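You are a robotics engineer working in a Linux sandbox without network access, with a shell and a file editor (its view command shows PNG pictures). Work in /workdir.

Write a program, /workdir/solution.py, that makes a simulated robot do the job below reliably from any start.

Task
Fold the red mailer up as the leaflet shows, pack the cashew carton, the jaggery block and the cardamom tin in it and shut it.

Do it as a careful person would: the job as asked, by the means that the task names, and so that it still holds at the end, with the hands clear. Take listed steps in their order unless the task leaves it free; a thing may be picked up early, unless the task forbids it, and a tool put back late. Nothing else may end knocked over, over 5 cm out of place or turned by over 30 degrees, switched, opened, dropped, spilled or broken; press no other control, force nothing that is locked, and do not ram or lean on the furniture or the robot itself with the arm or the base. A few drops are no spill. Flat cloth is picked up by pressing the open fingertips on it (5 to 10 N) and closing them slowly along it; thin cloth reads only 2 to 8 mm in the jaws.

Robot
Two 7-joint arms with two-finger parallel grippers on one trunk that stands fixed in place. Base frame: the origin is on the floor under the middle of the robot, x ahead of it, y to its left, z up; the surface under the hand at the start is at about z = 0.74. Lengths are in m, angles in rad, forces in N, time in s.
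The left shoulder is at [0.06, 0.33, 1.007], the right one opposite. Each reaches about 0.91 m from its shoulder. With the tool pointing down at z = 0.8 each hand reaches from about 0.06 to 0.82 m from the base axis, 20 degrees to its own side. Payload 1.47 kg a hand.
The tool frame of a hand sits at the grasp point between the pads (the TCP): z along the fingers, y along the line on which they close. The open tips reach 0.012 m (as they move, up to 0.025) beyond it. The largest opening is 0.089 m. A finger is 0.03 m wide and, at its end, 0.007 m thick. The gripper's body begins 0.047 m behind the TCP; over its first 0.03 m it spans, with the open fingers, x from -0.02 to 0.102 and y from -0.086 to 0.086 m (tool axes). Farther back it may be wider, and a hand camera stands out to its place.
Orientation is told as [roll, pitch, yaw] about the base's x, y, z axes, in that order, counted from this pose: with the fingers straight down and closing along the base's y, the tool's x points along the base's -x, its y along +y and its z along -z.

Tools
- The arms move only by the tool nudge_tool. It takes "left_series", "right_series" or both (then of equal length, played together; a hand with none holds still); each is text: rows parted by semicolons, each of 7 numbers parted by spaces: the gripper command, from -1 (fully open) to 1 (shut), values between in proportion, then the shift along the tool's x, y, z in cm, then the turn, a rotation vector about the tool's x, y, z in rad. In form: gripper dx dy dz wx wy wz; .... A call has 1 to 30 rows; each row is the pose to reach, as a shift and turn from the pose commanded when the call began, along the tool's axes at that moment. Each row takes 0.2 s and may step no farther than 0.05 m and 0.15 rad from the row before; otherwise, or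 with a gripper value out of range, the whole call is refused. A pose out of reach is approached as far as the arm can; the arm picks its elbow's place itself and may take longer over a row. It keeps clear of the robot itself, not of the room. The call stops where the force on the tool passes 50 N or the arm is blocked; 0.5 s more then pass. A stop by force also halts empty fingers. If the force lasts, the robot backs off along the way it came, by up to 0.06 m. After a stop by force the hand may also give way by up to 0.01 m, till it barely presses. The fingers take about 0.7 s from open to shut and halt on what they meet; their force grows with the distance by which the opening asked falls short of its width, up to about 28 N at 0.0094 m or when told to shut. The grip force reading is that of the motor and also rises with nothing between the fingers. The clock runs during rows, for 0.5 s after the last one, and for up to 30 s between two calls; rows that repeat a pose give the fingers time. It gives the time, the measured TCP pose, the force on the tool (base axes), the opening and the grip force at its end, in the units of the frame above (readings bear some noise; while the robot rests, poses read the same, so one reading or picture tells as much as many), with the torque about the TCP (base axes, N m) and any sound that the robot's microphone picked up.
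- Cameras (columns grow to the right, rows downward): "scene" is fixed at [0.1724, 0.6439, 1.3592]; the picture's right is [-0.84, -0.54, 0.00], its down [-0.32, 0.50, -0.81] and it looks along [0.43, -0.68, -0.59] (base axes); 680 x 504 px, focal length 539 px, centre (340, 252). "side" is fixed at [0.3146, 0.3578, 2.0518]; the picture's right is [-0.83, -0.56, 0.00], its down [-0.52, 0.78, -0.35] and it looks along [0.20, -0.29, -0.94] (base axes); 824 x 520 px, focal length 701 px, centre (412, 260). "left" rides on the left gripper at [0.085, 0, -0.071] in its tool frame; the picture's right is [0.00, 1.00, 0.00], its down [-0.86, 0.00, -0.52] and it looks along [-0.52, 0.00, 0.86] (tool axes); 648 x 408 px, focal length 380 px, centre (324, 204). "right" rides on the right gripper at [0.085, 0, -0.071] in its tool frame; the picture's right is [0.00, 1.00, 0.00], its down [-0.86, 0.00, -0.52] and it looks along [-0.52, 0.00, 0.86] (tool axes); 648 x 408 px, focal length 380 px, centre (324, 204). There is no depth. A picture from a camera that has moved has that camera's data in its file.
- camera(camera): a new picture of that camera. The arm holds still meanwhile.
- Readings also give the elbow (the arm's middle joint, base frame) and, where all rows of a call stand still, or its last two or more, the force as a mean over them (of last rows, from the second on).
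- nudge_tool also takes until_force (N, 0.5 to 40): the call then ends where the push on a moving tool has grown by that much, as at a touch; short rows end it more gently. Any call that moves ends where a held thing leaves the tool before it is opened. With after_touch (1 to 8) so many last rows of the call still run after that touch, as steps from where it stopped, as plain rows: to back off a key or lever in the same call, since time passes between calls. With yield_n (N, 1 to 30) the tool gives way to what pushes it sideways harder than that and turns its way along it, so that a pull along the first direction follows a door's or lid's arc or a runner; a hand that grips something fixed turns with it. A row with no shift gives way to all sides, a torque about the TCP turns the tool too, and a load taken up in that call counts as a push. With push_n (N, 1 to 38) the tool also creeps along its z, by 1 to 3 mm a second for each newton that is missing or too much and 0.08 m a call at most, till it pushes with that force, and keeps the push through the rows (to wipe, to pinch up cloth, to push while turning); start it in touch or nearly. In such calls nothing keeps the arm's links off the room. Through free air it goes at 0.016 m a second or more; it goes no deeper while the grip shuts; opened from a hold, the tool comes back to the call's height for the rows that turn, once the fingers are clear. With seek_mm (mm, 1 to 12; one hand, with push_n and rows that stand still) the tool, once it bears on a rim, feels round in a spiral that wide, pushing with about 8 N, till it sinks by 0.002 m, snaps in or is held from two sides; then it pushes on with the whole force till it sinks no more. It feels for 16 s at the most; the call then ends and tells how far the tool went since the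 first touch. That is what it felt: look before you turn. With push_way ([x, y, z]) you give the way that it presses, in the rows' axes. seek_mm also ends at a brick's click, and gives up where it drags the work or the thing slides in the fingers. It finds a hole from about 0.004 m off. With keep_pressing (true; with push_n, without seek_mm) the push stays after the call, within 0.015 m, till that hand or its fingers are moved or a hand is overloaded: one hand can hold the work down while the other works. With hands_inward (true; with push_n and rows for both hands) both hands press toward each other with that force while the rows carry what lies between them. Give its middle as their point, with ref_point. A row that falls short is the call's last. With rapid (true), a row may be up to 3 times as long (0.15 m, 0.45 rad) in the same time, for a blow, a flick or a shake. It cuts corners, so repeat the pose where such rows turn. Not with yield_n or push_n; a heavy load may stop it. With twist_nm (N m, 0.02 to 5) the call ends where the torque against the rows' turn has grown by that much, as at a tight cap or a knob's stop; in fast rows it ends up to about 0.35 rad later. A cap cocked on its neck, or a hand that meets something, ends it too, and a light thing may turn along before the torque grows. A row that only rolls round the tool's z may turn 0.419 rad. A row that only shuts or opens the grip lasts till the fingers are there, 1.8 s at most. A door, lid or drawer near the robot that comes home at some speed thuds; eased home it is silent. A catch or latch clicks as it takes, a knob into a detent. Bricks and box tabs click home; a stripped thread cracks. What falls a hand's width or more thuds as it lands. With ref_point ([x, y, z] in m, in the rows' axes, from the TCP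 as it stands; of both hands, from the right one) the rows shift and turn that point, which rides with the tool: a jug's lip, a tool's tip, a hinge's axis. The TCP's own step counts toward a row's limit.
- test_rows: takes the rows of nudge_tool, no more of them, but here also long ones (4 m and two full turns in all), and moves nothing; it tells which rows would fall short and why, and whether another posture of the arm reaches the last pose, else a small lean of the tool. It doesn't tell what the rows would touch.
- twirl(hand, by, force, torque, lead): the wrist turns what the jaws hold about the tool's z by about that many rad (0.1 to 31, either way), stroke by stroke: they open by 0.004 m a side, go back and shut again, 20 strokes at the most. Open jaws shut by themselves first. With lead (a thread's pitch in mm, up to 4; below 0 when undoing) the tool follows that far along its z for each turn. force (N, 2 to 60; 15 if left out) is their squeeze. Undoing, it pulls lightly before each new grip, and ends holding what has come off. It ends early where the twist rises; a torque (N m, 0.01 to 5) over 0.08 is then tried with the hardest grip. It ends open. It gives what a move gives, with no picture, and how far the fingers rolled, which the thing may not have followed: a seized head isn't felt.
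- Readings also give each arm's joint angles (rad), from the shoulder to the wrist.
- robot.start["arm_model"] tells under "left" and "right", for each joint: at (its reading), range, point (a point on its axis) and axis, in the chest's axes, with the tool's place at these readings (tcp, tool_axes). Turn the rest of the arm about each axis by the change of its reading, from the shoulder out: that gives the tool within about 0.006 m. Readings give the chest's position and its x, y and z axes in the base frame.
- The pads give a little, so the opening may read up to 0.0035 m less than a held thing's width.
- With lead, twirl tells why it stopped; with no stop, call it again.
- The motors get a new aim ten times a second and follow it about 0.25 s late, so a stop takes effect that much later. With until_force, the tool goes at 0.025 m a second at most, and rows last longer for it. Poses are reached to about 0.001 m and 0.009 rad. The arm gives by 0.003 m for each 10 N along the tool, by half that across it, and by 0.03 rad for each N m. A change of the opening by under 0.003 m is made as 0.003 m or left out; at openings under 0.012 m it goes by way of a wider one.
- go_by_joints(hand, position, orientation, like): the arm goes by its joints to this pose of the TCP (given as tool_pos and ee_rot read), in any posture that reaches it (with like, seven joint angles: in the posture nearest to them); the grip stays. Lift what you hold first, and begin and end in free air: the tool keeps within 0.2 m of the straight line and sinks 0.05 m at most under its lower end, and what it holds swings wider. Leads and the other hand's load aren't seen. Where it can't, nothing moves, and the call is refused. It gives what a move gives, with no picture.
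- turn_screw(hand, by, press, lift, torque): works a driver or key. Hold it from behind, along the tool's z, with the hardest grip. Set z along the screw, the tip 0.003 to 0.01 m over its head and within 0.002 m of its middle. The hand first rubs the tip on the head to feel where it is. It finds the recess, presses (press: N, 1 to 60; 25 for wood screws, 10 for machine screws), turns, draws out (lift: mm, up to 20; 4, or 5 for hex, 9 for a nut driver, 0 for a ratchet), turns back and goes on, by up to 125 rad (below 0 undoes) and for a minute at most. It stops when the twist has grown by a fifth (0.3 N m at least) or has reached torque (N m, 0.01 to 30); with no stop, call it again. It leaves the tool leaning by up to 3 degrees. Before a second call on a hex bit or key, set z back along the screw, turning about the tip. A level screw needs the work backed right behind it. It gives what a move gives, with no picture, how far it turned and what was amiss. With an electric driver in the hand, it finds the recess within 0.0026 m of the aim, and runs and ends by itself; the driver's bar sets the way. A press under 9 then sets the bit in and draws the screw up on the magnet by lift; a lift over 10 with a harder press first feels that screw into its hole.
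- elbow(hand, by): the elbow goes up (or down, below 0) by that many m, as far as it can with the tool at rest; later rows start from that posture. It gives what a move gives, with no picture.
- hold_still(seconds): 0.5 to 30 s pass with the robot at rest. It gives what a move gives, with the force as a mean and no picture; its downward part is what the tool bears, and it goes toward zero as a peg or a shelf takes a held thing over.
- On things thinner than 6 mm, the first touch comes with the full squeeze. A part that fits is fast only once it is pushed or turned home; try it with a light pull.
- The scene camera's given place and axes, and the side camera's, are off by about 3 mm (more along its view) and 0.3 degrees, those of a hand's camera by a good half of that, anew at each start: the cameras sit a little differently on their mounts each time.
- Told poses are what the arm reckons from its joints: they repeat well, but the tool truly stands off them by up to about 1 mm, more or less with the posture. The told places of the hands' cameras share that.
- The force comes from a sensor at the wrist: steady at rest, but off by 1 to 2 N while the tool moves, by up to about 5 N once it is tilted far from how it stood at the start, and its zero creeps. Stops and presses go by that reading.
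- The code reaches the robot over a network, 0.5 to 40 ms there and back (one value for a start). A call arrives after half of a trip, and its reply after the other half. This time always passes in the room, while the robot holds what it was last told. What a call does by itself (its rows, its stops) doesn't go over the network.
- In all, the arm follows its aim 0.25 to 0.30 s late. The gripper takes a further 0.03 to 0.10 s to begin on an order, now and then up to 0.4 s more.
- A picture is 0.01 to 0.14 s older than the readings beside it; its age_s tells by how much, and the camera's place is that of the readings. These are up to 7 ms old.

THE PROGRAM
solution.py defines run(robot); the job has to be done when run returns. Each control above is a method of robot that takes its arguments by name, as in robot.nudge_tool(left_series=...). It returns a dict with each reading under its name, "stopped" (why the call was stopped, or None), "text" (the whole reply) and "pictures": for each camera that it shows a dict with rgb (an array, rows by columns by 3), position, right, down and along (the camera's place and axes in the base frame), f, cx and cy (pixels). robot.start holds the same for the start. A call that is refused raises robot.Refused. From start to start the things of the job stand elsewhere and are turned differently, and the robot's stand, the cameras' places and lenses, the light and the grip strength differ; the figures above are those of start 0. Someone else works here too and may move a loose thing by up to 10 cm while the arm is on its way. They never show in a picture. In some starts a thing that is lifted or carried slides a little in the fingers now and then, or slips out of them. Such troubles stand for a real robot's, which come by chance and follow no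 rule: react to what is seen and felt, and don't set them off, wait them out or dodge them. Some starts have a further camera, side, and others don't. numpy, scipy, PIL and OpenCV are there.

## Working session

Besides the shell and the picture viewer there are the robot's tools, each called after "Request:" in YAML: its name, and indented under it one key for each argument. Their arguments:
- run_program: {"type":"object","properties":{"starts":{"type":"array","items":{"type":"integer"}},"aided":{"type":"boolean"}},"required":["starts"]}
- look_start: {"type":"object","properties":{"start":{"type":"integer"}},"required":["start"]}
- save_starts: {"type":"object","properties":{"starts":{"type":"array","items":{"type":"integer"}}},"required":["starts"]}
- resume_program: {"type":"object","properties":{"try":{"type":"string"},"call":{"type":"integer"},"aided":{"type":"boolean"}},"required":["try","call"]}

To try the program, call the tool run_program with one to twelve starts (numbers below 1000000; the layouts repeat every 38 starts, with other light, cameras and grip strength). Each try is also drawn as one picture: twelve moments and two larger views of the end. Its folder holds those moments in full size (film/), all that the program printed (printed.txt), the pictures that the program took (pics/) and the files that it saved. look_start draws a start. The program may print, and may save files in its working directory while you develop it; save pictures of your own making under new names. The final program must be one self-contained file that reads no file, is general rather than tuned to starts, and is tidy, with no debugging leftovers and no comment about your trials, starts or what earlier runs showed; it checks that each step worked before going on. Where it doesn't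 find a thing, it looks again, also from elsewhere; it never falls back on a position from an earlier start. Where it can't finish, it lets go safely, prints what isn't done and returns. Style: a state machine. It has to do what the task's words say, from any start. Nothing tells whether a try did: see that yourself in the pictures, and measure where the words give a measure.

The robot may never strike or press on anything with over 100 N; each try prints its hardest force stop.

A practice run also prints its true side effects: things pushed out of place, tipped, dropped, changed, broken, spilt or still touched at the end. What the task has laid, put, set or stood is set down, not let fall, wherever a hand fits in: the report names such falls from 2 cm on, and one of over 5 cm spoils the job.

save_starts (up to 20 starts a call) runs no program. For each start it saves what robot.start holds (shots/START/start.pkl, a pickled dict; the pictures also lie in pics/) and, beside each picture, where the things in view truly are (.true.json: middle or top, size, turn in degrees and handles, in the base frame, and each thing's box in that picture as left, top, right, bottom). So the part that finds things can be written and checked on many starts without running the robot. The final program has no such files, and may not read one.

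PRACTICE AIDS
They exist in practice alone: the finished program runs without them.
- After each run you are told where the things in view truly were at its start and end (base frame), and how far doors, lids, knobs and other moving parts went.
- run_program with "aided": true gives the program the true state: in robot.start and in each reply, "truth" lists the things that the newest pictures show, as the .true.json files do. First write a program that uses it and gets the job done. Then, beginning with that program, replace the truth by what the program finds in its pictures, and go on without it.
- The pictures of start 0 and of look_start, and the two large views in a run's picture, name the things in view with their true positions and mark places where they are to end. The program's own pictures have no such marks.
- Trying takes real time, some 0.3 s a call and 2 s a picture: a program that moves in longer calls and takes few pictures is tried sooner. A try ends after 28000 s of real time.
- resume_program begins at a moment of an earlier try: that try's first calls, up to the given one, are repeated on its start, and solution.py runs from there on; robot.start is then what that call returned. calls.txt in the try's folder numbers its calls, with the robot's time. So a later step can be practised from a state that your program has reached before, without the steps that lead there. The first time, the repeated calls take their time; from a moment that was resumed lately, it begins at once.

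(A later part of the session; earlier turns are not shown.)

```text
truly, parts that move: red mailer back wall turns from 90 (shut) to 0 (open) degrees: -0 at the start, -0 to 91.1 on the way, 90.8 at the end; red mailer front wall turns from 90 (shut) to 0 (open) degrees: 0 at the start, 0 to 138.2 on the way, 89.4 at the end; red mailer right outer wall turns from 90 (shut) to 0 (open) degrees: -0 at the start, -0.1 to 90.5 on the way, 89.6 at the end; red mailer right back ear turns from 90 (shut) to 0 (open) degrees: 0 at the start, -0.9 to 149.4 on the way, 89.5 at the end; red mailer right front ear turns from 90 (shut) to 0 (open) degrees: -0 at the start, -6.8 to 153.2 on the way, 89.5 at the end; red mailer left outer wall turns from 90 (shut) to 0 (open) degrees: -0 at the start, -0 to 90.4 on the way, 89.6 at the end; red mailer right wall top turns from 90 (shut) to 0 (open) degrees: 0 at the start, -2.6 to 89.6 on the way, 85.2 at the end; red mailer left back ear turns from 90 (shut) to 0 (open) degrees: 0 at the start, -7.2 to 149.4 on the way, 89.5 at the end
The mailer is folded, packed and shut.

start 28754: the program ran to its end; ended at 750 s after 396 calls; force stops 0; side effects: none; picture: runs/082_start28754/film.png
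truly, at the start (base frame, m): red mailer middle [0.506, 0.094, 0.741], turned -58.0 degrees; cashew carton middle [0.5, -0.273, 0.758], turned -113.0 degrees; red mailer inside top [0.51, 0.096, 0.743], turned -58.0 degrees; jaggery block middle [0.411, -0.241, 0.758], turned -106.0 degrees; cardamom tin middle [0.59, -0.306, 0.758], turned -110.0 degrees; goods board middle [0.5, -0.273, 0.744], turned -110.0 degrees; red mailer left front ear middle [0.367, 0.144, 0.741], turned to -0.0 degrees (shut 90.0, open 0.0); red mailer front wall middle [0.428, 0.045, 0.741], turned to 0.0 degrees (shut 90.0, open 0.0); red mailer left outer wall middle [0.439, 0.202, 0.741], turned to -0.0 degrees (shut 90.0, open 0.0); red mailer left wall top middle [0.419, 0.234, 0.741], turned to 0.0 degrees (shut 90.0, open 0.0); red mailer right front ear middle [0.49, -0.053, 0.741], turned to -0.0 degrees (shut 90.0, open 0.0); red mailer left inner wall middle [0.399, 0.265, 0.741], turned to 0.0 degrees (shut 90.0, open 0.0); red mailer left back ear middle [0.522, 0.241, 0.741], turned to 0.0 degrees (shut 90.0, open 0.0); red mailer back wall middle [0.585, 0.143, 0.741], turned to -0.0 degrees (shut 90.0, open 0.0); red mailer right outer wall middle [0.574, -0.014, 0.741], turned to -0.0 degrees (shut 90.0, open 0.0); red mailer right wall top middle [0.594, -0.046, 0.741], turned to 0.0 degrees (shut 90.0, open 0.0)
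truly, at the end (base frame, m): red mailer middle [0.562, 0.085, 0.741], turned -84.0 degrees; red mailer right wall top middle [0.57, -0.005, 0.81], turned to 83.1 degrees (shut 90.0, open 0.0); red mailer left wall top middle [0.553, 0.174, 0.81], turned to 88.2 degrees (shut 90.0, open 0.0); red mailer right lid wing middle [0.571, 0.003, 0.782], turned to 89.1 degrees (shut 90.0, open 0.0); red mailer left lid wing middle [0.555, 0.167, 0.782], turned to 89.1 degrees (shut 90.0, open 0.0); red mailer right outer wall middle [0.571, -0.008, 0.776], turned to 89.6 degrees (shut 90.0, open 0.0); red mailer right inner wall middle [0.57, -0.001, 0.777], turned to 96.3 degrees (shut 90.0, open 0.0); red mailer left outer wall middle [0.553, 0.178, 0.776], turned to 89.6 degrees (shut 90.0, open 0.0); red mailer left inner wall middle [0.553, 0.171, 0.776], turned to 91.2 degrees (shut 90.0, open 0.0); red mailer lid middle [0.562, 0.085, 0.807], turned to 91.5 degrees (shut 90.0, open 0.0); red mailer tuck flap middle [0.506, 0.079, 0.774], turned to 88.1 degrees (shut 90.0, open 0.0); red mailer front wall middle [0.503, 0.079, 0.775], turned to 89.4 degrees (shut 90.0, open 0.0); red mailer back wall middle [0.62, 0.09, 0.776], turned to 90.8 degrees (shut 90.0, open 0.0); goods board middle [0.5, -0.273, 0.744], turned -110.0 degrees; blue napkin middle [0.692, 0.519, 0.754], its own corners [[0.714, 0.55, 0.741], [0.767, 0.498, 0.742], [0.74, 0.467, 0.749], [0.6, 0.602, 0.741]], 33% lying open; mailer leaflet middle [0.938, 0.11, 0.873], turned -81.0 degrees
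truly, parts that move: red mailer left front ear turns from 90 (shut) to 0 (open) degrees: -0 at the start, -7.4 to 152.4 on the way, 89.5 at the end; red mailer front wall turns from 90 (shut) to 0 (open) degrees: 0 at the start, 0 to 138.5 on the way, 89.4 at the end; red mailer left outer wall turns from 90 (shut) to 0 (open) degrees: -0 at the start, -0 to 90.5 on the way, 89.6 at the end; red mailer left wall top turns from 90 (shut) to 0 (open) degrees: 0 at the start, -2.9 to 89.6 on the way, 88.2 at the end; red mailer right front ear turns from 90 (shut) to 0 (open) degrees: -0 at the start, -7.4 to 156 on the way, 89.5 at the end; red mailer left inner wall turns from 90 (shut) to 0 (open) degrees: 0 at the start, 0 to 140.4 on the way, 91.2 at the end; red mailer left back ear turns from 90 (shut) to 0 (open) degrees: 0 at the start, -8 to 150.8 on the way, 89.5 at the end; red mailer back wall turns from 90 (shut) to 0 (open) degrees: -0 at the start, -0 to 91.1 on the way, 90.8 at the end
The mailer is folded, packed and shut.

start 29781: the program ran to its end; ended at 807 s after 420 calls; force stops 0; side effects: none; picture: runs/082_start29781/film.png
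truly, at the start (base frame, m): red mailer middle [0.513, 0.068, 0.741], turned -95.0 degrees; cashew carton middle [0.553, -0.31, 0.758], turned -65.0 degrees; red mailer inside top [0.517, 0.068, 0.743], turned -95.0 degrees; jaggery block middle [0.469, -0.355, 0.758], turned -58.0 degrees; cardamom tin middle [0.637, -0.266, 0.758], turned -62.0 degrees; red mailer front wall middle [0.42, 0.076, 0.741], turned to 0.0 degrees (shut 90.0, open 0.0); red mailer left front ear middle [0.432, 0.192, 0.741], turned to -0.0 degrees (shut 90.0, open 0.0); red mailer left outer wall middle [0.524, 0.195, 0.741], turned to -0.0 degrees (shut 90.0, open 0.0); red mailer left wall top middle [0.527, 0.232, 0.741], turned to 0.0 degrees (shut 90.0, open 0.0); goods board middle [0.553, -0.31, 0.744], turned -62.0 degrees; red mailer right front ear middle [0.411, -0.04, 0.741], turned to -0.0 degrees (shut 90.0, open 0.0); red mailer left inner wall middle [0.53, 0.269, 0.741], turned to 0.0 degrees (shut 90.0, open 0.0); red mailer back wall middle [0.605, 0.06, 0.741], turned to -0.0 degrees (shut 90.0, open 0.0); red mailer left back ear middle [0.614, 0.176, 0.741], turned to 0.0 degrees (shut 90.0, open 0.0); red mailer right outer wall middle [0.502, -0.059, 0.741], turned to -0.0 degrees (shut 90.0, open 0.0); red mailer right wall top middle [0.498, -0.096, 0.741], turned to 0.0 degrees (shut 90.0, open 0.0)
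truly, at the end (base frame, m): red mailer middle [0.565, 0.082, 0.741], turned -85.0 degrees; red mailer right wall top middle [0.573, -0.007, 0.81], turned to 83.9 degrees (shut 90.0, open 0.0); red mailer left wall top middle [0.558, 0.172, 0.81], turned to 86.6 degrees (shut 90.0, open 0.0); red mailer right lid wing middle [0.574, 0.0, 0.782], turned to 89.1 degrees (shut 90.0, open 0.0); red mailer left lid wing middle [0.56, 0.165, 0.782], turned to 89.1 degrees (shut 90.0, open 0.0); red mailer right outer wall middle [0.573, -0.011, 0.776], turned to 89.6 degrees (shut 90.0, open 0.0); red mailer left outer wall middle [0.558, 0.176, 0.776], turned to 89.6 degrees (shut 90.0, open 0.0); red mailer right inner wall middle [0.573, -0.004, 0.777], turned to 95.5 degrees (shut 90.0, open 0.0); red mailer left inner wall middle [0.558, 0.169, 0.776], turned to 92.8 degrees (shut 90.0, open 0.0); red mailer lid middle [0.566, 0.083, 0.807], turned to 91.5 degrees (shut 90.0, open 0.0); red mailer tuck flap middle [0.509, 0.078, 0.774], turned to 88.1 degrees (shut 90.0, open 0.0); red mailer front wall middle [0.506, 0.078, 0.775], turned to 89.5 degrees (shut 90.0, open 0.0); red mailer back wall middle [0.624, 0.087, 0.776], turned to 90.8 degrees (shut 90.0, open 0.0); goods board middle [0.553, -0.31, 0.744], turned -62.0 degrees; blue napkin middle [0.693, 0.469, 0.754], its own corners [[0.714, 0.499, 0.741], [0.768, 0.447, 0.742], [0.74, 0.417, 0.749], [0.601, 0.551, 0.741]], 33% lying open; mailer leaflet middle [0.949, 0.095, 0.873], turned -88.0 degrees
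truly, parts that move: red mailer front wall turns from 90 (shut) to 0 (open) degrees: 0 at the start, 0 to 136.9 on the way, 89.5 at the end; red mailer left front ear turns from 90 (shut) to 0 (open) degrees: -0 at the start, -4.6 to 152.5 on the way, 89.5 at the end; red mailer left outer wall turns from 90 (shut) to 0 (open) degrees: -0 at the start, -0 to 90.5 on the way, 89.6 at the end; red mailer left wall top turns from 90 (shut) to 0 (open) degrees: 0 at the start, -2.9 to 87.8 on the way, 86.6 at the end; red mailer right front ear turns from 90 (shut) to 0 (open) degrees: -0 at the start, -4.6 to 153 on the way, 89.5 at the end; red mailer left inner wall turns from 90 (shut) to 0 (open) degrees: 0 at the start, 0 to 140.6 on the way, 92.8 at the end; red mailer back wall turns from 90 (shut) to 0 (open) degrees: -0 at the start, -0 to 91.1 on the way, 90.8 at the end; red mailer left back ear turns from 90 (shut) to 0 (open) degrees: 0 at the start, -7.1 to 147 on the way, 89.5 at the end
The mailer is folded, packed and shut.

start 30808: the program ran to its end; ended at 800 s after 420 calls; force stops 0; side effects: none; picture: runs/082_start30808/film.png
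truly, at the start (base frame, m): red mailer middle [0.506, 0.232, 0.741], turned -78.0 degrees; cashew carton middle [0.567, -0.205, 0.758], turned 126.0 degrees; red mailer inside top [0.51, 0.233, 0.743], turned -78.0 degrees; jaggery block middle [0.641, -0.145, 0.758], turned 133.0 degrees; cardamom tin middle [0.494, -0.264, 0.758], turned 129.0 degrees; red mailer right front ear middle [0.44, 0.1, 0.741], turned to -0.0 degrees (shut 90.0, open 0.0); red mailer front wall middle [0.415, 0.213, 0.741], turned to 0.0 degrees (shut 90.0, open 0.0); red mailer right outer wall middle [0.532, 0.107, 0.741], turned to -0.0 degrees (shut 90.0, open 0.0); red mailer right wall top middle [0.54, 0.071, 0.741], turned to 0.0 degrees (shut 90.0, open 0.0); red mailer right inner wall middle [0.547, 0.035, 0.741], turned to 0.0 degrees (shut 90.0, open 0.0); goods board middle [0.567, -0.205, 0.744], turned 129.0 degrees; red mailer left front ear middle [0.393, 0.327, 0.741], turned to -0.0 degrees (shut 90.0, open 0.0); red mailer right back ear middle [0.62, 0.137, 0.741], turned to 0.0 degrees (shut 90.0, open 0.0); red mailer back wall middle [0.598, 0.251, 0.741], turned to -0.0 degrees (shut 90.0, open 0.0); red mailer left outer wall middle [0.48, 0.357, 0.741], turned to -0.0 degrees (shut 90.0, open 0.0); red mailer left wall top middle [0.473, 0.393, 0.741], turned to 0.0 degrees (shut 90.0, open 0.0)
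truly, at the end (base frame, m): red mailer middle [0.563, 0.152, 0.741], turned -86.0 degrees; red mailer right wall top middle [0.57, 0.062, 0.81], turned to 86.6 degrees (shut 90.0, open 0.0); red mailer left wall top middle [0.556, 0.242, 0.809], turned to 93.1 degrees (shut 90.0, open 0.0); red mailer left lid wing middle [0.558, 0.234, 0.782], turned to 89.0 degrees (shut 90.0, open 0.0); red mailer right lid wing middle [0.571, 0.07, 0.782], turned to 89.1 degrees (shut 90.0, open 0.0); red mailer left outer wall middle [0.556, 0.245, 0.776], turned to 89.6 degrees (shut 90.0, open 0.0); red mailer right outer wall middle [0.57, 0.059, 0.776], turned to 89.6 degrees (shut 90.0, open 0.0); red mailer right inner wall middle [0.57, 0.066, 0.776], turned to 92.8 degrees (shut 90.0, open 0.0); red mailer left inner wall middle [0.556, 0.238, 0.776], turned to 86.4 degrees (shut 90.0, open 0.0); red mailer lid middle [0.564, 0.152, 0.807], turned to 91.5 degrees (shut 90.0, open 0.0); red mailer tuck flap middle [0.507, 0.148, 0.774], turned to 88.1 degrees (shut 90.0, open 0.0); red mailer front wall middle [0.504, 0.147, 0.775], turned to 89.4 degrees (shut 90.0, open 0.0); red mailer back wall middle [0.621, 0.156, 0.776], turned to 90.8 degrees (shut 90.0, open 0.0); goods board middle [0.567, -0.205, 0.744], turned 129.0 degrees; blue napkin middle [0.792, 0.619, 0.754], its own corners [[0.814, 0.65, 0.741], [0.867, 0.598, 0.742], [0.84, 0.567, 0.749], [0.7, 0.702, 0.741]], 33% lying open
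truly, parts that move: red mailer right front ear turns from 90 (shut) to 0 (open) degrees: -0 at the start, -5.1 to 152 on the way, 89.5 at the end; red mailer front wall turns from 90 (shut) to 0 (open) degrees: 0 at the start, 0 to 137.3 on the way, 89.4 at the end; red mailer right outer wall turns from 90 (shut) to 0 (open) degrees: -0 at the start, -0 to 90.5 on the way, 89.6 at the end; red mailer right wall top turns from 90 (shut) to 0 (open) degrees: 0 at the start, -2.7 to 90.8 on the way, 86.6 at the end; red mailer right inner wall turns from 90 (shut) to 0 (open) degrees: 0 at the start, 0 to 140.3 on the way, 92.8 at the end; red mailer left front ear turns from 90 (shut) to 0 (open) degrees: -0 at the start, -5.1 to 153.7 on the way, 89.5 at the end; red mailer right back ear turns from 90 (shut) to 0 (open) degrees: 0 at the start, -1 to 150.5 on the way, 89.5 at the end; red mailer back wall turns from 90 (shut) to 0 (open) degrees: -0 at the start, -0 to 91.1 on the way, 90.8 at the end
The mailer is folded, packed and shut.

start 31835: the program ran to its end; ended at 671 s after 331 calls; force stops 0; side effects: none; picture: runs/082_start31835/film.png
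truly, at the start (base frame, m): red mailer middle [0.503, 0.101, 0.741], turned -62.0 degrees; cashew carton middle [0.587, -0.309, 0.758], turned -10.0 degrees; red mailer inside top [0.507, 0.103, 0.743], turned -62.0 degrees; jaggery block middle [0.576, -0.404, 0.758], turned -3.0 degrees; cardamom tin middle [0.599, -0.215, 0.758], turned -7.0 degrees; red mailer front wall middle [0.421, 0.058, 0.741], turned to 0.0 degrees (shut 90.0, open 0.0); red mailer left front ear middle [0.368, 0.161, 0.741], turned to -0.0 degrees (shut 90.0, open 0.0); red mailer left outer wall middle [0.444, 0.214, 0.741], turned to -0.0 degrees (shut 90.0, open 0.0); red mailer left wall top middle [0.426, 0.247, 0.741], turned to 0.0 degrees (shut 90.0, open 0.0); red mailer back wall middle [0.586, 0.144, 0.741], turned to -0.0 degrees (shut 90.0, open 0.0); red mailer left back ear middle [0.53, 0.247, 0.741], turned to 0.0 degrees (shut 90.0, open 0.0); red mailer left inner wall middle [0.409, 0.28, 0.741], turned to 0.0 degrees (shut 90.0, open 0.0); red mailer right front ear middle [0.476, -0.045, 0.741], turned to -0.0 degrees (shut 90.0, open 0.0); red mailer right outer wall middle [0.562, -0.012, 0.741], turned to -0.0 degrees (shut 90.0, open 0.0); red mailer right back ear middle [0.638, 0.041, 0.741], turned to 0.0 degrees (shut 90.0, open 0.0); red mailer right wall top middle [0.58, -0.045, 0.741], turned to 0.0 degrees (shut 90.0, open 0.0)
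truly, at the end (base frame, m): red mailer middle [0.503, 0.084, 0.741], turned -84.0 degrees; cashew carton middle [0.587, -0.309, 0.758], turned -10.0 degrees; red mailer inside top [0.507, 0.085, 0.743], turned -84.0 degrees; jaggery block middle [0.576, -0.404, 0.758], turned -3.0 degrees; cardamom tin middle [0.599, -0.215, 0.758], turned -7.0 degrees; red mailer left lid wing middle [0.555, 0.197, 0.867], turned to 0.2 degrees (shut 90.0, open 0.0); red mailer left inner wall middle [0.484, 0.281, 0.758], turned to 28.7 degrees (shut 90.0, open 0.0); red mailer right lid wing middle [0.576, -0.017, 0.867], turned to -0.1 degrees (shut 90.0, open 0.0); red mailer right wall top middle [0.512, -0.006, 0.81], turned to 80.6 degrees (shut 90.0, open 0.0); red mailer left wall top middle [0.487, 0.248, 0.742], turned to 0.8 degrees (shut 90.0, open 0.0); red mailer right front ear middle [0.48, -0.009, 0.774], turned to 89.5 degrees (shut 90.0, open 0.0); red mailer left front ear middle [0.463, 0.171, 0.774], turned to 88.1 degrees (shut 90.0, open 0.0); red mailer right outer wall middle [0.512, -0.009, 0.776], turned to 89.7 degrees (shut 90.0, open 0.0); red mailer right inner wall middle [0.512, -0.002, 0.777], turned to 98.7 degrees (shut 90.0, open 0.0); red mailer left outer wall middle [0.491, 0.211, 0.742], turned to 0.0 degrees (shut 90.0, open 0.0); red mailer left back ear middle [0.528, 0.18, 0.775], turned to 84.2 degrees (shut 90.0, open 0.0)
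truly, parts that move: red mailer front wall turns from 90 (shut) to 0 (open) degrees: 0 at the start, 0 to 138.4 on the way, 90.7 at the end; red mailer left front ear turns from 90 (shut) to 0 (open) degrees: -0 at the start, -7.1 to 153.3 on the way, 88.1 at the end; red mailer left outer wall turns from 90 (shut) to 0 (open) degrees: -0 at the start, -0 to 11.8 on the way, 0 at the end; red mailer left wall top turns from 90 (shut) to 0 (open) degrees: 0 at the start, 0 to 14.2 on the way, 0.8 at the end; red mailer back wall turns from 90 (shut) to 0 (open) degrees: -0 at the start, -0 to 89.4 on the way, 89 at the end; red mailer left back ear turns from 90 (shut) to 0 (open) degrees: 0 at the start, -8.3 to 149 on the way, 84.2 at the end; red mailer left inner wall turns from 90 (shut) to 0 (open) degrees: 0 at the start, 0 to 63.2 on the way, 28.7 at the end; red mailer right front ear turns from 90 (shut) to 0 (open) degrees: -0 at the start, -7.1 to 153.2 on the way, 89.5 at the end
close_left_wall: the edge is not where it was seen
close_left_wall: the edge is not where it was seen
close_left_wall: the edge is not where it was seen
close_left_wall: the edge is not where it was seen
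Not done: the mailer is not folded up, packed or shut

start 32862: the program ran to its end; ended at 766 s after 402 calls; force stops 0; side effects: none; picture: runs/082_start32862/film.png
truly, at the start (base frame, m): red mailer middle [0.429, 0.22, 0.741], turned -97.0 degrees; cashew carton middle [0.483, -0.176, 0.758], turned -148.0 degrees; red mailer inside top [0.433, 0.219, 0.743], turned -97.0 degrees; jaggery block middle [0.429, -0.098, 0.758], turned -141.0 degrees; cardamom tin middle [0.537, -0.254, 0.758], turned -145.0 degrees; red mailer back wall middle [0.521, 0.208, 0.741], turned to -0.0 degrees (shut 90.0, open 0.0); red mailer left back ear middle [0.535, 0.323, 0.741], turned to 0.0 degrees (shut 90.0, open 0.0); red mailer left outer wall middle [0.445, 0.346, 0.741], turned to -0.0 degrees (shut 90.0, open 0.0); red mailer left wall top middle [0.45, 0.383, 0.741], turned to 0.0 degrees (shut 90.0, open 0.0); red mailer front wall middle [0.337, 0.231, 0.741], turned to 0.0 degrees (shut 90.0, open 0.0); red mailer lid middle [0.612, 0.196, 0.741], turned to -0.0 degrees (shut 90.0, open 0.0); red mailer left front ear middle [0.353, 0.347, 0.741], turned to -0.0 degrees (shut 90.0, open 0.0); goods board middle [0.483, -0.176, 0.744], turned -145.0 degrees; red mailer right back ear middle [0.505, 0.093, 0.741], turned to 0.0 degrees (shut 90.0, open 0.0); red mailer left lid wing middle [0.626, 0.302, 0.741], turned to 0.0 degrees (shut 90.0, open 0.0); red mailer right outer wall middle [0.413, 0.093, 0.741], turned to -0.0 degrees (shut 90.0, open 0.0)
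truly, at the end (base frame, m): red mailer middle [0.564, 0.209, 0.741], turned -85.0 degrees; red mailer left wall top middle [0.557, 0.299, 0.81], turned to 84.6 degrees (shut 90.0, open 0.0); red mailer right wall top middle [0.572, 0.119, 0.81], turned to 80.7 degrees (shut 90.0, open 0.0); red mailer left lid wing middle [0.559, 0.291, 0.782], turned to 89.1 degrees (shut 90.0, open 0.0); red mailer right lid wing middle [0.573, 0.127, 0.782], turned to 89.1 degrees (shut 90.0, open 0.0); red mailer left outer wall middle [0.556, 0.302, 0.776], turned to 89.6 degrees (shut 90.0, open 0.0); red mailer left inner wall middle [0.557, 0.295, 0.777], turned to 94.8 degrees (shut 90.0, open 0.0); red mailer right outer wall middle [0.572, 0.116, 0.776], turned to 89.7 degrees (shut 90.0, open 0.0); red mailer right inner wall middle [0.572, 0.123, 0.777], turned to 98.7 degrees (shut 90.0, open 0.0); red mailer lid middle [0.565, 0.209, 0.807], turned to 91.5 degrees (shut 90.0, open 0.0); red mailer tuck flap middle [0.508, 0.204, 0.774], turned to 88.1 degrees (shut 90.0, open 0.0); red mailer front wall middle [0.505, 0.204, 0.775], turned to 89.6 degrees (shut 90.0, open 0.0); red mailer back wall middle [0.623, 0.214, 0.776], turned to 90.8 degrees (shut 90.0, open 0.0); blue napkin middle [0.642, 0.569, 0.754], its own corners [[0.664, 0.6, 0.741], [0.717, 0.548, 0.742], [0.69, 0.517, 0.749], [0.55, 0.652, 0.741]], 33% lying open; goods board middle [0.483, -0.176, 0.744], turned -145.0 degrees; mailer leaflet middle [0.906, 0.145, 0.873], turned -87.0 degrees
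truly, parts that move: red mailer back wall turns from 90 (shut) to 0 (open) degrees: -0 at the start, -0 to 91.1 on the way, 90.8 at the end; red mailer left back ear turns from 90 (shut) to 0 (open) degrees: 0 at the start, -7.6 to 152.7 on the way, 89.5 at the end; red mailer left outer wall turns from 90 (shut) to 0 (open) degrees: -0 at the start, -0 to 90.5 on the way, 89.6 at the end; red mailer left wall top turns from 90 (shut) to 0 (open) degrees: 0 at the start, -2.9 to 86.2 on the way, 84.6 at the end; red mailer front wall turns from 90 (shut) to 0 (open) degrees: 0 at the start, 0 to 138.4 on the way, 89.6 at the end; red mailer lid turns from 90 (shut) to 0 (open) degrees: -0 at the start, -7.5 to 91.5 on the way, 91.5 at the end; red mailer left front ear turns from 90 (shut) to 0 (open) degrees: -0 at the start, -7.1 to 152.3 on the way, 89.5 at the end; red mailer right back ear turns from 90 (shut) to 0 (open) degrees: 0 at the start, -7.6 to 151.3 on the way, 89.5 at the end
The mailer is folded, packed and shut.

start 33889: the program ran to its end; ended at 743 s after 395 calls; force stops 0; side effects: none; picture: runs/082_start33889/film.png
truly, at the start (base frame, m): red mailer middle [0.53, 0.184, 0.741], turned -72.0 degrees; cashew carton middle [0.607, -0.235, 0.758], turned 107.0 degrees; red mailer inside top [0.534, 0.185, 0.743], turned -72.0 degrees; jaggery block middle [0.696, -0.203, 0.758], turned 114.0 degrees; cardamom tin middle [0.517, -0.267, 0.758], turned 110.0 degrees; goods board middle [0.607, -0.235, 0.744], turned 110.0 degrees; red mailer front wall middle [0.441, 0.156, 0.741], turned to 0.0 degrees (shut 90.0, open 0.0); red mailer left front ear middle [0.407, 0.267, 0.741], turned to -0.0 degrees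 (shut 90.0, open 0.0); red mailer right inner wall middle [0.591, -0.008, 0.741], turned to 0.0 degrees (shut 90.0, open 0.0); red mailer right front ear middle [0.478, 0.045, 0.741], turned to -0.0 degrees (shut 90.0, open 0.0); red mailer left outer wall middle [0.491, 0.305, 0.741], turned to -0.0 degrees (shut 90.0, open 0.0); red mailer right wall top middle [0.58, 0.027, 0.741], turned to 0.0 degrees (shut 90.0, open 0.0); red mailer left wall top middle [0.479, 0.341, 0.741], turned to 0.0 degrees (shut 90.0, open 0.0); red mailer right outer wall middle [0.569, 0.062, 0.741], turned to -0.0 degrees (shut 90.0, open 0.0); red mailer back wall middle [0.618, 0.212, 0.741], turned to -0.0 degrees (shut 90.0, open 0.0); red mailer left inner wall middle [0.468, 0.376, 0.741], turned to 0.0 degrees (shut 90.0, open 0.0)
truly, at the end (base frame, m): red mailer middle [0.564, 0.08, 0.741], turned -87.0 degrees; red mailer right wall top middle [0.568, -0.01, 0.81], turned to 81.6 degrees (shut 90.0, open 0.0); red mailer left wall top middle [0.559, 0.17, 0.81], turned to 88.8 degrees (shut 90.0, open 0.0); red mailer right lid wing middle [0.569, -0.002, 0.782], turned to 89.1 degrees (shut 90.0, open 0.0); red mailer left lid wing middle [0.561, 0.163, 0.782], turned to 89.1 degrees (shut 90.0, open 0.0); red mailer right outer wall middle [0.568, -0.013, 0.776], turned to 89.7 degrees (shut 90.0, open 0.0); red mailer right inner wall middle [0.568, -0.006, 0.777], turned to 97.8 degrees (shut 90.0, open 0.0); red mailer left outer wall middle [0.559, 0.174, 0.776], turned to 89.6 degrees (shut 90.0, open 0.0); red mailer left inner wall middle [0.559, 0.167, 0.776], turned to 90.6 degrees (shut 90.0, open 0.0); red mailer lid middle [0.564, 0.08, 0.807], turned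 to 91.5 degrees (shut 90.0, open 0.0); red mailer tuck flap middle [0.507, 0.077, 0.774], turned to 88.1 degrees (shut 90.0, open 0.0); red mailer front wall middle [0.504, 0.077, 0.775], turned to 89.3 degrees (shut 90.0, open 0.0); red mailer back wall middle [0.622, 0.083, 0.776], turned to 90.8 degrees (shut 90.0, open 0.0); goods board middle [0.607, -0.235, 0.744], turned 110.0 degrees
truly, parts that move: red mailer front wall turns from 90 (shut) to 0 (open) degrees: 0 at the start, 0 to 137.9 on the way, 89.3 at the end; red mailer left front ear turns from 90 (shut) to 0 (open) degrees: -0 at the start, -6.2 to 153.8 on the way, 89.5 at the end; red mailer right inner wall turns from 90 (shut) to 0 (open) degrees: 0 at the start, 0 to 140.2 on the way, 97.8 at the end; red mailer right front ear turns from 90 (shut) to 0 (open) degrees: -0 at the start, -6.2 to 151.1 on the way, 89.5 at the end; red mailer left outer wall turns from 90 (shut) to 0 (open) degrees: -0 at the start, -0 to 90.4 on the way, 89.6 at the end; red mailer right wall top turns from 90 (shut) to 0 (open) degrees: 0 at the start, -2.7 to 86.8 on the way, 81.6 at the end; red mailer left wall top turns from 90 (shut) to 0 (open) degrees: 0 at the start, -2.9 to 90 on the way, 88.8 at the end; red mailer right outer wall turns from 90 (shut) to 0 (open) degrees: -0 at the start, -0.4 to 90.4 on the way, 89.7 at the end
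The mailer is folded, packed and shut.

start 34916: the program ran to its end; ended at 786 s after 424 calls; force stops 0; side effects: none; picture: runs/082_start34916/film.png
truly, at the start (base frame, m): red mailer middle [0.563, 0.243, 0.741], turned -77.0 degrees; cashew carton middle [0.614, -0.162, 0.758], turned -31.0 degrees; red mailer inside top [0.567, 0.244, 0.743], turned -77.0 degrees; jaggery block middle [0.57, -0.246, 0.758], turned -24.0 degrees; cardamom tin middle [0.658, -0.078, 0.758], turned -28.0 degrees; red mailer front wall middle [0.473, 0.223, 0.741], turned to 0.0 degrees (shut 90.0, open 0.0); red mailer left front ear middle [0.449, 0.337, 0.741], turned to -0.0 degrees (shut 90.0, open 0.0); red mailer right front ear middle [0.499, 0.11, 0.741], turned to -0.0 degrees (shut 90.0, open 0.0); red mailer left outer wall middle [0.536, 0.368, 0.741], turned to -0.0 degrees (shut 90.0, open 0.0); red mailer right outer wall middle [0.591, 0.119, 0.741], turned to -0.0 degrees (shut 90.0, open 0.0); red mailer left wall top middle [0.527, 0.404, 0.741], turned to 0.0 degrees (shut 90.0, open 0.0); red mailer right wall top middle [0.599, 0.082, 0.741], turned to 0.0 degrees (shut 90.0, open 0.0); red mailer left inner wall middle [0.519, 0.44, 0.741], turned to 0.0 degrees (shut 90.0, open 0.0); goods board middle [0.614, -0.162, 0.744], turned -28.0 degrees; red mailer back wall middle [0.654, 0.264, 0.741], turned to -0.0 degrees (shut 90.0, open 0.0); red mailer left back ear middle [0.627, 0.377, 0.741], turned to 0.0 degrees (shut 90.0, open 0.0)
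truly, at the end (base frame, m): red mailer middle [0.565, 0.225, 0.741], turned -85.0 degrees; red mailer left wall top middle [0.558, 0.315, 0.81], turned to 87.9 degrees (shut 90.0, open 0.0); red mailer right wall top middle [0.572, 0.135, 0.81], turned to 85.3 degrees (shut 90.0, open 0.0); red mailer left lid wing middle [0.56, 0.307, 0.782], turned to 89.1 degrees (shut 90.0, open 0.0); red mailer right lid wing middle [0.573, 0.143, 0.782], turned to 89.1 degrees (shut 90.0, open 0.0); red mailer left outer wall middle [0.558, 0.318, 0.776], turned to 89.6 degrees (shut 90.0, open 0.0); red mailer right outer wall middle [0.573, 0.131, 0.776], turned to 89.6 degrees (shut 90.0, open 0.0); red mailer left inner wall middle [0.558, 0.311, 0.776], turned to 91.5 degrees (shut 90.0, open 0.0); red mailer right inner wall middle [0.572, 0.139, 0.777], turned to 94.1 degrees (shut 90.0, open 0.0); red mailer lid middle [0.566, 0.225, 0.807], turned to 91.5 degrees (shut 90.0, open 0.0); red mailer tuck flap middle [0.509, 0.22, 0.774], turned to 88.1 degrees (shut 90.0, open 0.0); red mailer front wall middle [0.506, 0.22, 0.775], turned to 89.5 degrees (shut 90.0, open 0.0); red mailer back wall middle [0.624, 0.229, 0.776], turned to 90.8 degrees (shut 90.0, open 0.0); goods board middle [0.614, -0.162, 0.744], turned -28.0 degrees; blue napkin middle [0.793, 0.619, 0.754], its own corners [[0.814, 0.649, 0.741], [0.868, 0.597, 0.742], [0.84, 0.567, 0.749], [0.701, 0.701, 0.741]], 33% lying open
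truly, parts that move: red mailer front wall turns from 90 (shut) to 0 (open) degrees: 0 at the start, 0 to 137.8 on the way, 89.5 at the end; red mailer left front ear turns from 90 (shut) to 0 (open) degrees: -0 at the start, -6 to 152.3 on the way, 89.5 at the end; red mailer right front ear turns from 90 (shut) to 0 (open) degrees: -0 at the start, -6 to 153.8 on the way, 89.5 at the end; red mailer left outer wall turns from 90 (shut) to 0 (open) degrees: -0 at the start, -0 to 90.4 on the way, 89.6 at the end; red mailer right outer wall turns from 90 (shut) to 0 (open) degrees: -0 at the start, -0.2 to 90.5 on the way, 89.6 at the end; red mailer left wall top turns from 90 (shut) to 0 (open) degrees: 0 at the start, -1.5 to 89.5 on the way, 87.9 at the end; red mailer right wall top turns from 90 (shut) to 0 (open) degrees: 0 at the start, -2.6 to 89.4 on the way, 85.3 at the end; red mailer left inner wall turns from 90 (shut) to 0 (open) degrees: 0 at the start, 0 to 140 on the way, 91.5 at the end
pack: what the hand held slipped out
The mailer is folded, packed and shut.

start 35943: the program ran to its end; ended at 752 s after 395 calls; force stops 0; side effects: none; picture: runs/082_start35943/film.png
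truly, at the start (base frame, m): red mailer middle [0.453, 0.125, 0.741], turned -85.0 degrees; cashew carton middle [0.479, -0.294, 0.758], turned 122.0 degrees; red mailer inside top [0.457, 0.126, 0.743], turned -85.0 degrees; jaggery block middle [0.557, -0.24, 0.758], turned 129.0 degrees; cardamom tin middle [0.401, -0.348, 0.758], turned 125.0 degrees; goods board middle [0.479, -0.294, 0.744], turned 125.0 degrees; red mailer front wall middle [0.361, 0.117, 0.741], turned to 0.0 degrees (shut 90.0, open 0.0); red mailer back wall middle [0.546, 0.134, 0.741], turned to -0.0 degrees (shut 90.0, open 0.0); red mailer right outer wall middle [0.464, -0.002, 0.741], turned to -0.0 degrees (shut 90.0, open 0.0); red mailer left outer wall middle [0.442, 0.252, 0.741], turned to -0.0 degrees (shut 90.0, open 0.0); red mailer right front ear middle [0.372, 0.001, 0.741], turned to -0.0 degrees (shut 90.0, open 0.0); red mailer left front ear middle [0.351, 0.233, 0.741], turned to -0.0 degrees (shut 90.0, open 0.0); red mailer right back ear middle [0.555, 0.018, 0.741], turned to 0.0 degrees (shut 90.0, open 0.0); red mailer left back ear middle [0.534, 0.249, 0.741], turned to 0.0 degrees (shut 90.0, open 0.0); red mailer right wall top middle [0.468, -0.039, 0.741], turned to 0.0 degrees (shut 90.0, open 0.0); red mailer left wall top middle [0.438, 0.29, 0.741], turned to 0.0 degrees (shut 90.0, open 0.0)
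truly, at the end (base frame, m): red mailer middle [0.562, 0.082, 0.741], turned -86.0 degrees; red mailer right wall top middle [0.569, -0.008, 0.81], turned to 82.1 degrees (shut 90.0, open 0.0); red mailer left wall top middle [0.556, 0.172, 0.81], turned to 86.4 degrees (shut 90.0, open 0.0); red mailer right lid wing middle [0.569, 0.0, 0.782], turned to 89.1 degrees (shut 90.0, open 0.0); red mailer left lid wing middle [0.557, 0.165, 0.782], turned to 89.1 degrees (shut 90.0, open 0.0); red mailer left outer wall middle [0.555, 0.176, 0.776], turned to 89.6 degrees (shut 90.0, open 0.0); red mailer right outer wall middle [0.569, -0.011, 0.776], turned to 89.6 degrees (shut 90.0, open 0.0); red mailer right inner wall middle [0.568, -0.004, 0.777], turned to 97.3 degrees (shut 90.0, open 0.0); red mailer left inner wall middle [0.556, 0.169, 0.776], turned to 93.0 degrees (shut 90.0, open 0.0); red mailer lid middle [0.563, 0.082, 0.807], turned to 91.5 degrees (shut 90.0, open 0.0); red mailer tuck flap middle [0.506, 0.078, 0.774], turned to 88.1 degrees (shut 90.0, open 0.0); red mailer front wall middle [0.503, 0.078, 0.775], turned to 89.4 degrees (shut 90.0, open 0.0); red mailer back wall middle [0.62, 0.087, 0.776], turned to 90.8 degrees (shut 90.0, open 0.0); goods board middle [0.479, -0.294, 0.744], turned 125.0 degrees; blue napkin middle [0.692, 0.519, 0.754], its own corners [[0.714, 0.55, 0.741], [0.767, 0.498, 0.742], [0.74, 0.467, 0.749], [0.6, 0.602, 0.741]], 33% lying open; mailer leaflet middle [0.942, 0.117, 0.873], turned -95.0 degrees
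truly, parts that move: red mailer front wall turns from 90 (shut) to 0 (open) degrees: 0 at the start, 0 to 138.2 on the way, 89.4 at the end; red mailer back wall turns from 90 (shut) to 0 (open) degrees: -0 at the start, -0 to 91.1 on the way, 90.8 at the end; red mailer right outer wall turns from 90 (shut) to 0 (open) degrees: -0 at the start, -0.3 to 90.5 on the way, 89.6 at the end; red mailer left outer wall turns from 90 (shut) to 0 (open) degrees: -0 at the start, -0 to 90.5 on the way, 89.6 at the end; red mailer right front ear turns from 90 (shut) to 0 (open) degrees: -0 at the start, -6.8 to 153.8 on the way, 89.5 at the end; red mailer left front ear turns from 90 (shut) to 0 (open) degrees: -0 at the start, -6.8 to 152.3 on the way, 89.5 at the end; red mailer right back ear turns from 90 (shut) to 0 (open) degrees: 0 at the start, -7.5 to 148.6 on the way, 89.5 at the end; red mailer left back ear turns from 90 (shut) to 0 (open) degrees: 0 at the start, -7.5 to 149.7 on the way, 89.5 at the end
The mailer is folded, packed and shut.

start 36970: the program ran to its end; ended at 792 s after 414 calls; force stops 0; side effects: none; picture: runs/082_start36970/film.png
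truly, at the start (base frame, m): red mailer middle [0.477, 0.179, 0.741], turned -17.0 degrees; cashew carton middle [0.581, -0.226, 0.758], turned 168.0 degrees; red mailer inside top [0.478, 0.183, 0.743], turned -17.0 degrees; jaggery block middle [0.595, -0.132, 0.758], turned 175.0 degrees; cardamom tin middle [0.567, -0.32, 0.758], turned 171.0 degrees; red mailer right back ear middle [0.615, 0.231, 0.741], turned to 0.0 degrees (shut 90.0, open 0.0); red mailer right lid wing middle [0.635, 0.323, 0.741], turned to 0.0 degrees (shut 90.0, open 0.0); red mailer back wall middle [0.505, 0.268, 0.741], turned to -0.0 degrees (shut 90.0, open 0.0); red mailer right outer wall middle [0.598, 0.14, 0.741], turned to -0.0 degrees (shut 90.0, open 0.0); red mailer right wall top middle [0.634, 0.129, 0.741], turned to 0.0 degrees (shut 90.0, open 0.0); red mailer lid middle [0.532, 0.355, 0.741], turned to -0.0 degrees (shut 90.0, open 0.0); red mailer right inner wall middle [0.669, 0.118, 0.741], turned to 0.0 degrees (shut 90.0, open 0.0); red mailer right front ear middle [0.56, 0.056, 0.741], turned to -0.0 degrees (shut 90.0, open 0.0); red mailer tuck flap middle [0.559, 0.438, 0.741], turned to -0.0 degrees (shut 90.0, open 0.0); goods board middle [0.581, -0.226, 0.744], turned 171.0 degrees; red mailer left back ear middle [0.393, 0.301, 0.741], turned to 0.0 degrees (shut 90.0, open 0.0)
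truly, at the end (base frame, m): red mailer middle [0.566, 0.155, 0.741], turned -86.0 degrees; red mailer right wall top middle [0.571, 0.065, 0.81], turned to 84.7 degrees (shut 90.0, open 0.0); red mailer left wall top middle [0.56, 0.245, 0.81], turned to 86.5 degrees (shut 90.0, open 0.0); red mailer right lid wing middle [0.572, 0.072, 0.782], turned to 89.0 degrees (shut 90.0, open 0.0); red mailer left lid wing middle [0.562, 0.237, 0.782], turned to 89.1 degrees (shut 90.0, open 0.0); red mailer right outer wall middle [0.571, 0.061, 0.776], turned to 89.6 degrees (shut 90.0, open 0.0); red mailer left outer wall middle [0.56, 0.248, 0.776], turned to 89.6 degrees (shut 90.0, open 0.0); red mailer right inner wall middle [0.571, 0.068, 0.777], turned to 94.8 degrees (shut 90.0, open 0.0); red mailer left inner wall middle [0.56, 0.241, 0.776], turned to 92.9 degrees (shut 90.0, open 0.0); red mailer lid middle [0.566, 0.155, 0.807], turned to 91.5 degrees (shut 90.0, open 0.0); red mailer tuck flap middle [0.509, 0.151, 0.774], turned to 88.1 degrees (shut 90.0, open 0.0); red mailer front wall middle [0.506, 0.151, 0.775], turned to 89.3 degrees (shut 90.0, open 0.0); red mailer back wall middle [0.624, 0.158, 0.776], turned to 90.8 degrees (shut 90.0, open 0.0); goods board middle [0.581, -0.226, 0.744], turned 171.0 degrees; blue napkin middle [0.692, 0.569, 0.754], its own corners [[0.714, 0.6, 0.741], [0.767, 0.548, 0.742], [0.74, 0.517, 0.749], [0.6, 0.652, 0.741]], 33% lying open; mailer leaflet middle [0.925, 0.1, 0.873], turned -100.0 degrees
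truly, parts that move: red mailer right back ear turns from 90 (shut) to 0 (open) degrees: 0 at the start, -7.2 to 148.9 on the way, 89.5 at the end; red mailer right lid wing turns from 90 (shut) to 0 (open) degrees: 0 at the start, -0.6 to 95.5 on the way, 89 at the end; red mailer back wall turns from 90 (shut) to 0 (open) degrees: -0 at the start, -0 to 91.1 on the way, 90.8 at the end; red mailer right outer wall turns from 90 (shut) to 0 (open) degrees: -0 at the start, -0.1 to 90.5 on the way, 89.6 at the end; red mailer right wall top turns from 90 (shut) to 0 (open) degrees: 0 at the start, -2.7 to 88.9 on the way, 84.7 at the end; red mailer lid turns from 90 (shut) to 0 (open) degrees: -0 at the start, -6.9 to 91.5 on the way, 91.5 at the end; red mailer right inner wall turns from 90 (shut) to 0 (open) degrees: 0 at the start, 0 to 139.3 on the way, 94.8 at the end; red mailer right front ear turns from 90 (shut) to 0 (open) degrees: -0 at the start, -5.4 to 153 on the way, 89.5 at the end
shut_lid: the lid is not down
The mailer is folded, packed and shut.
```

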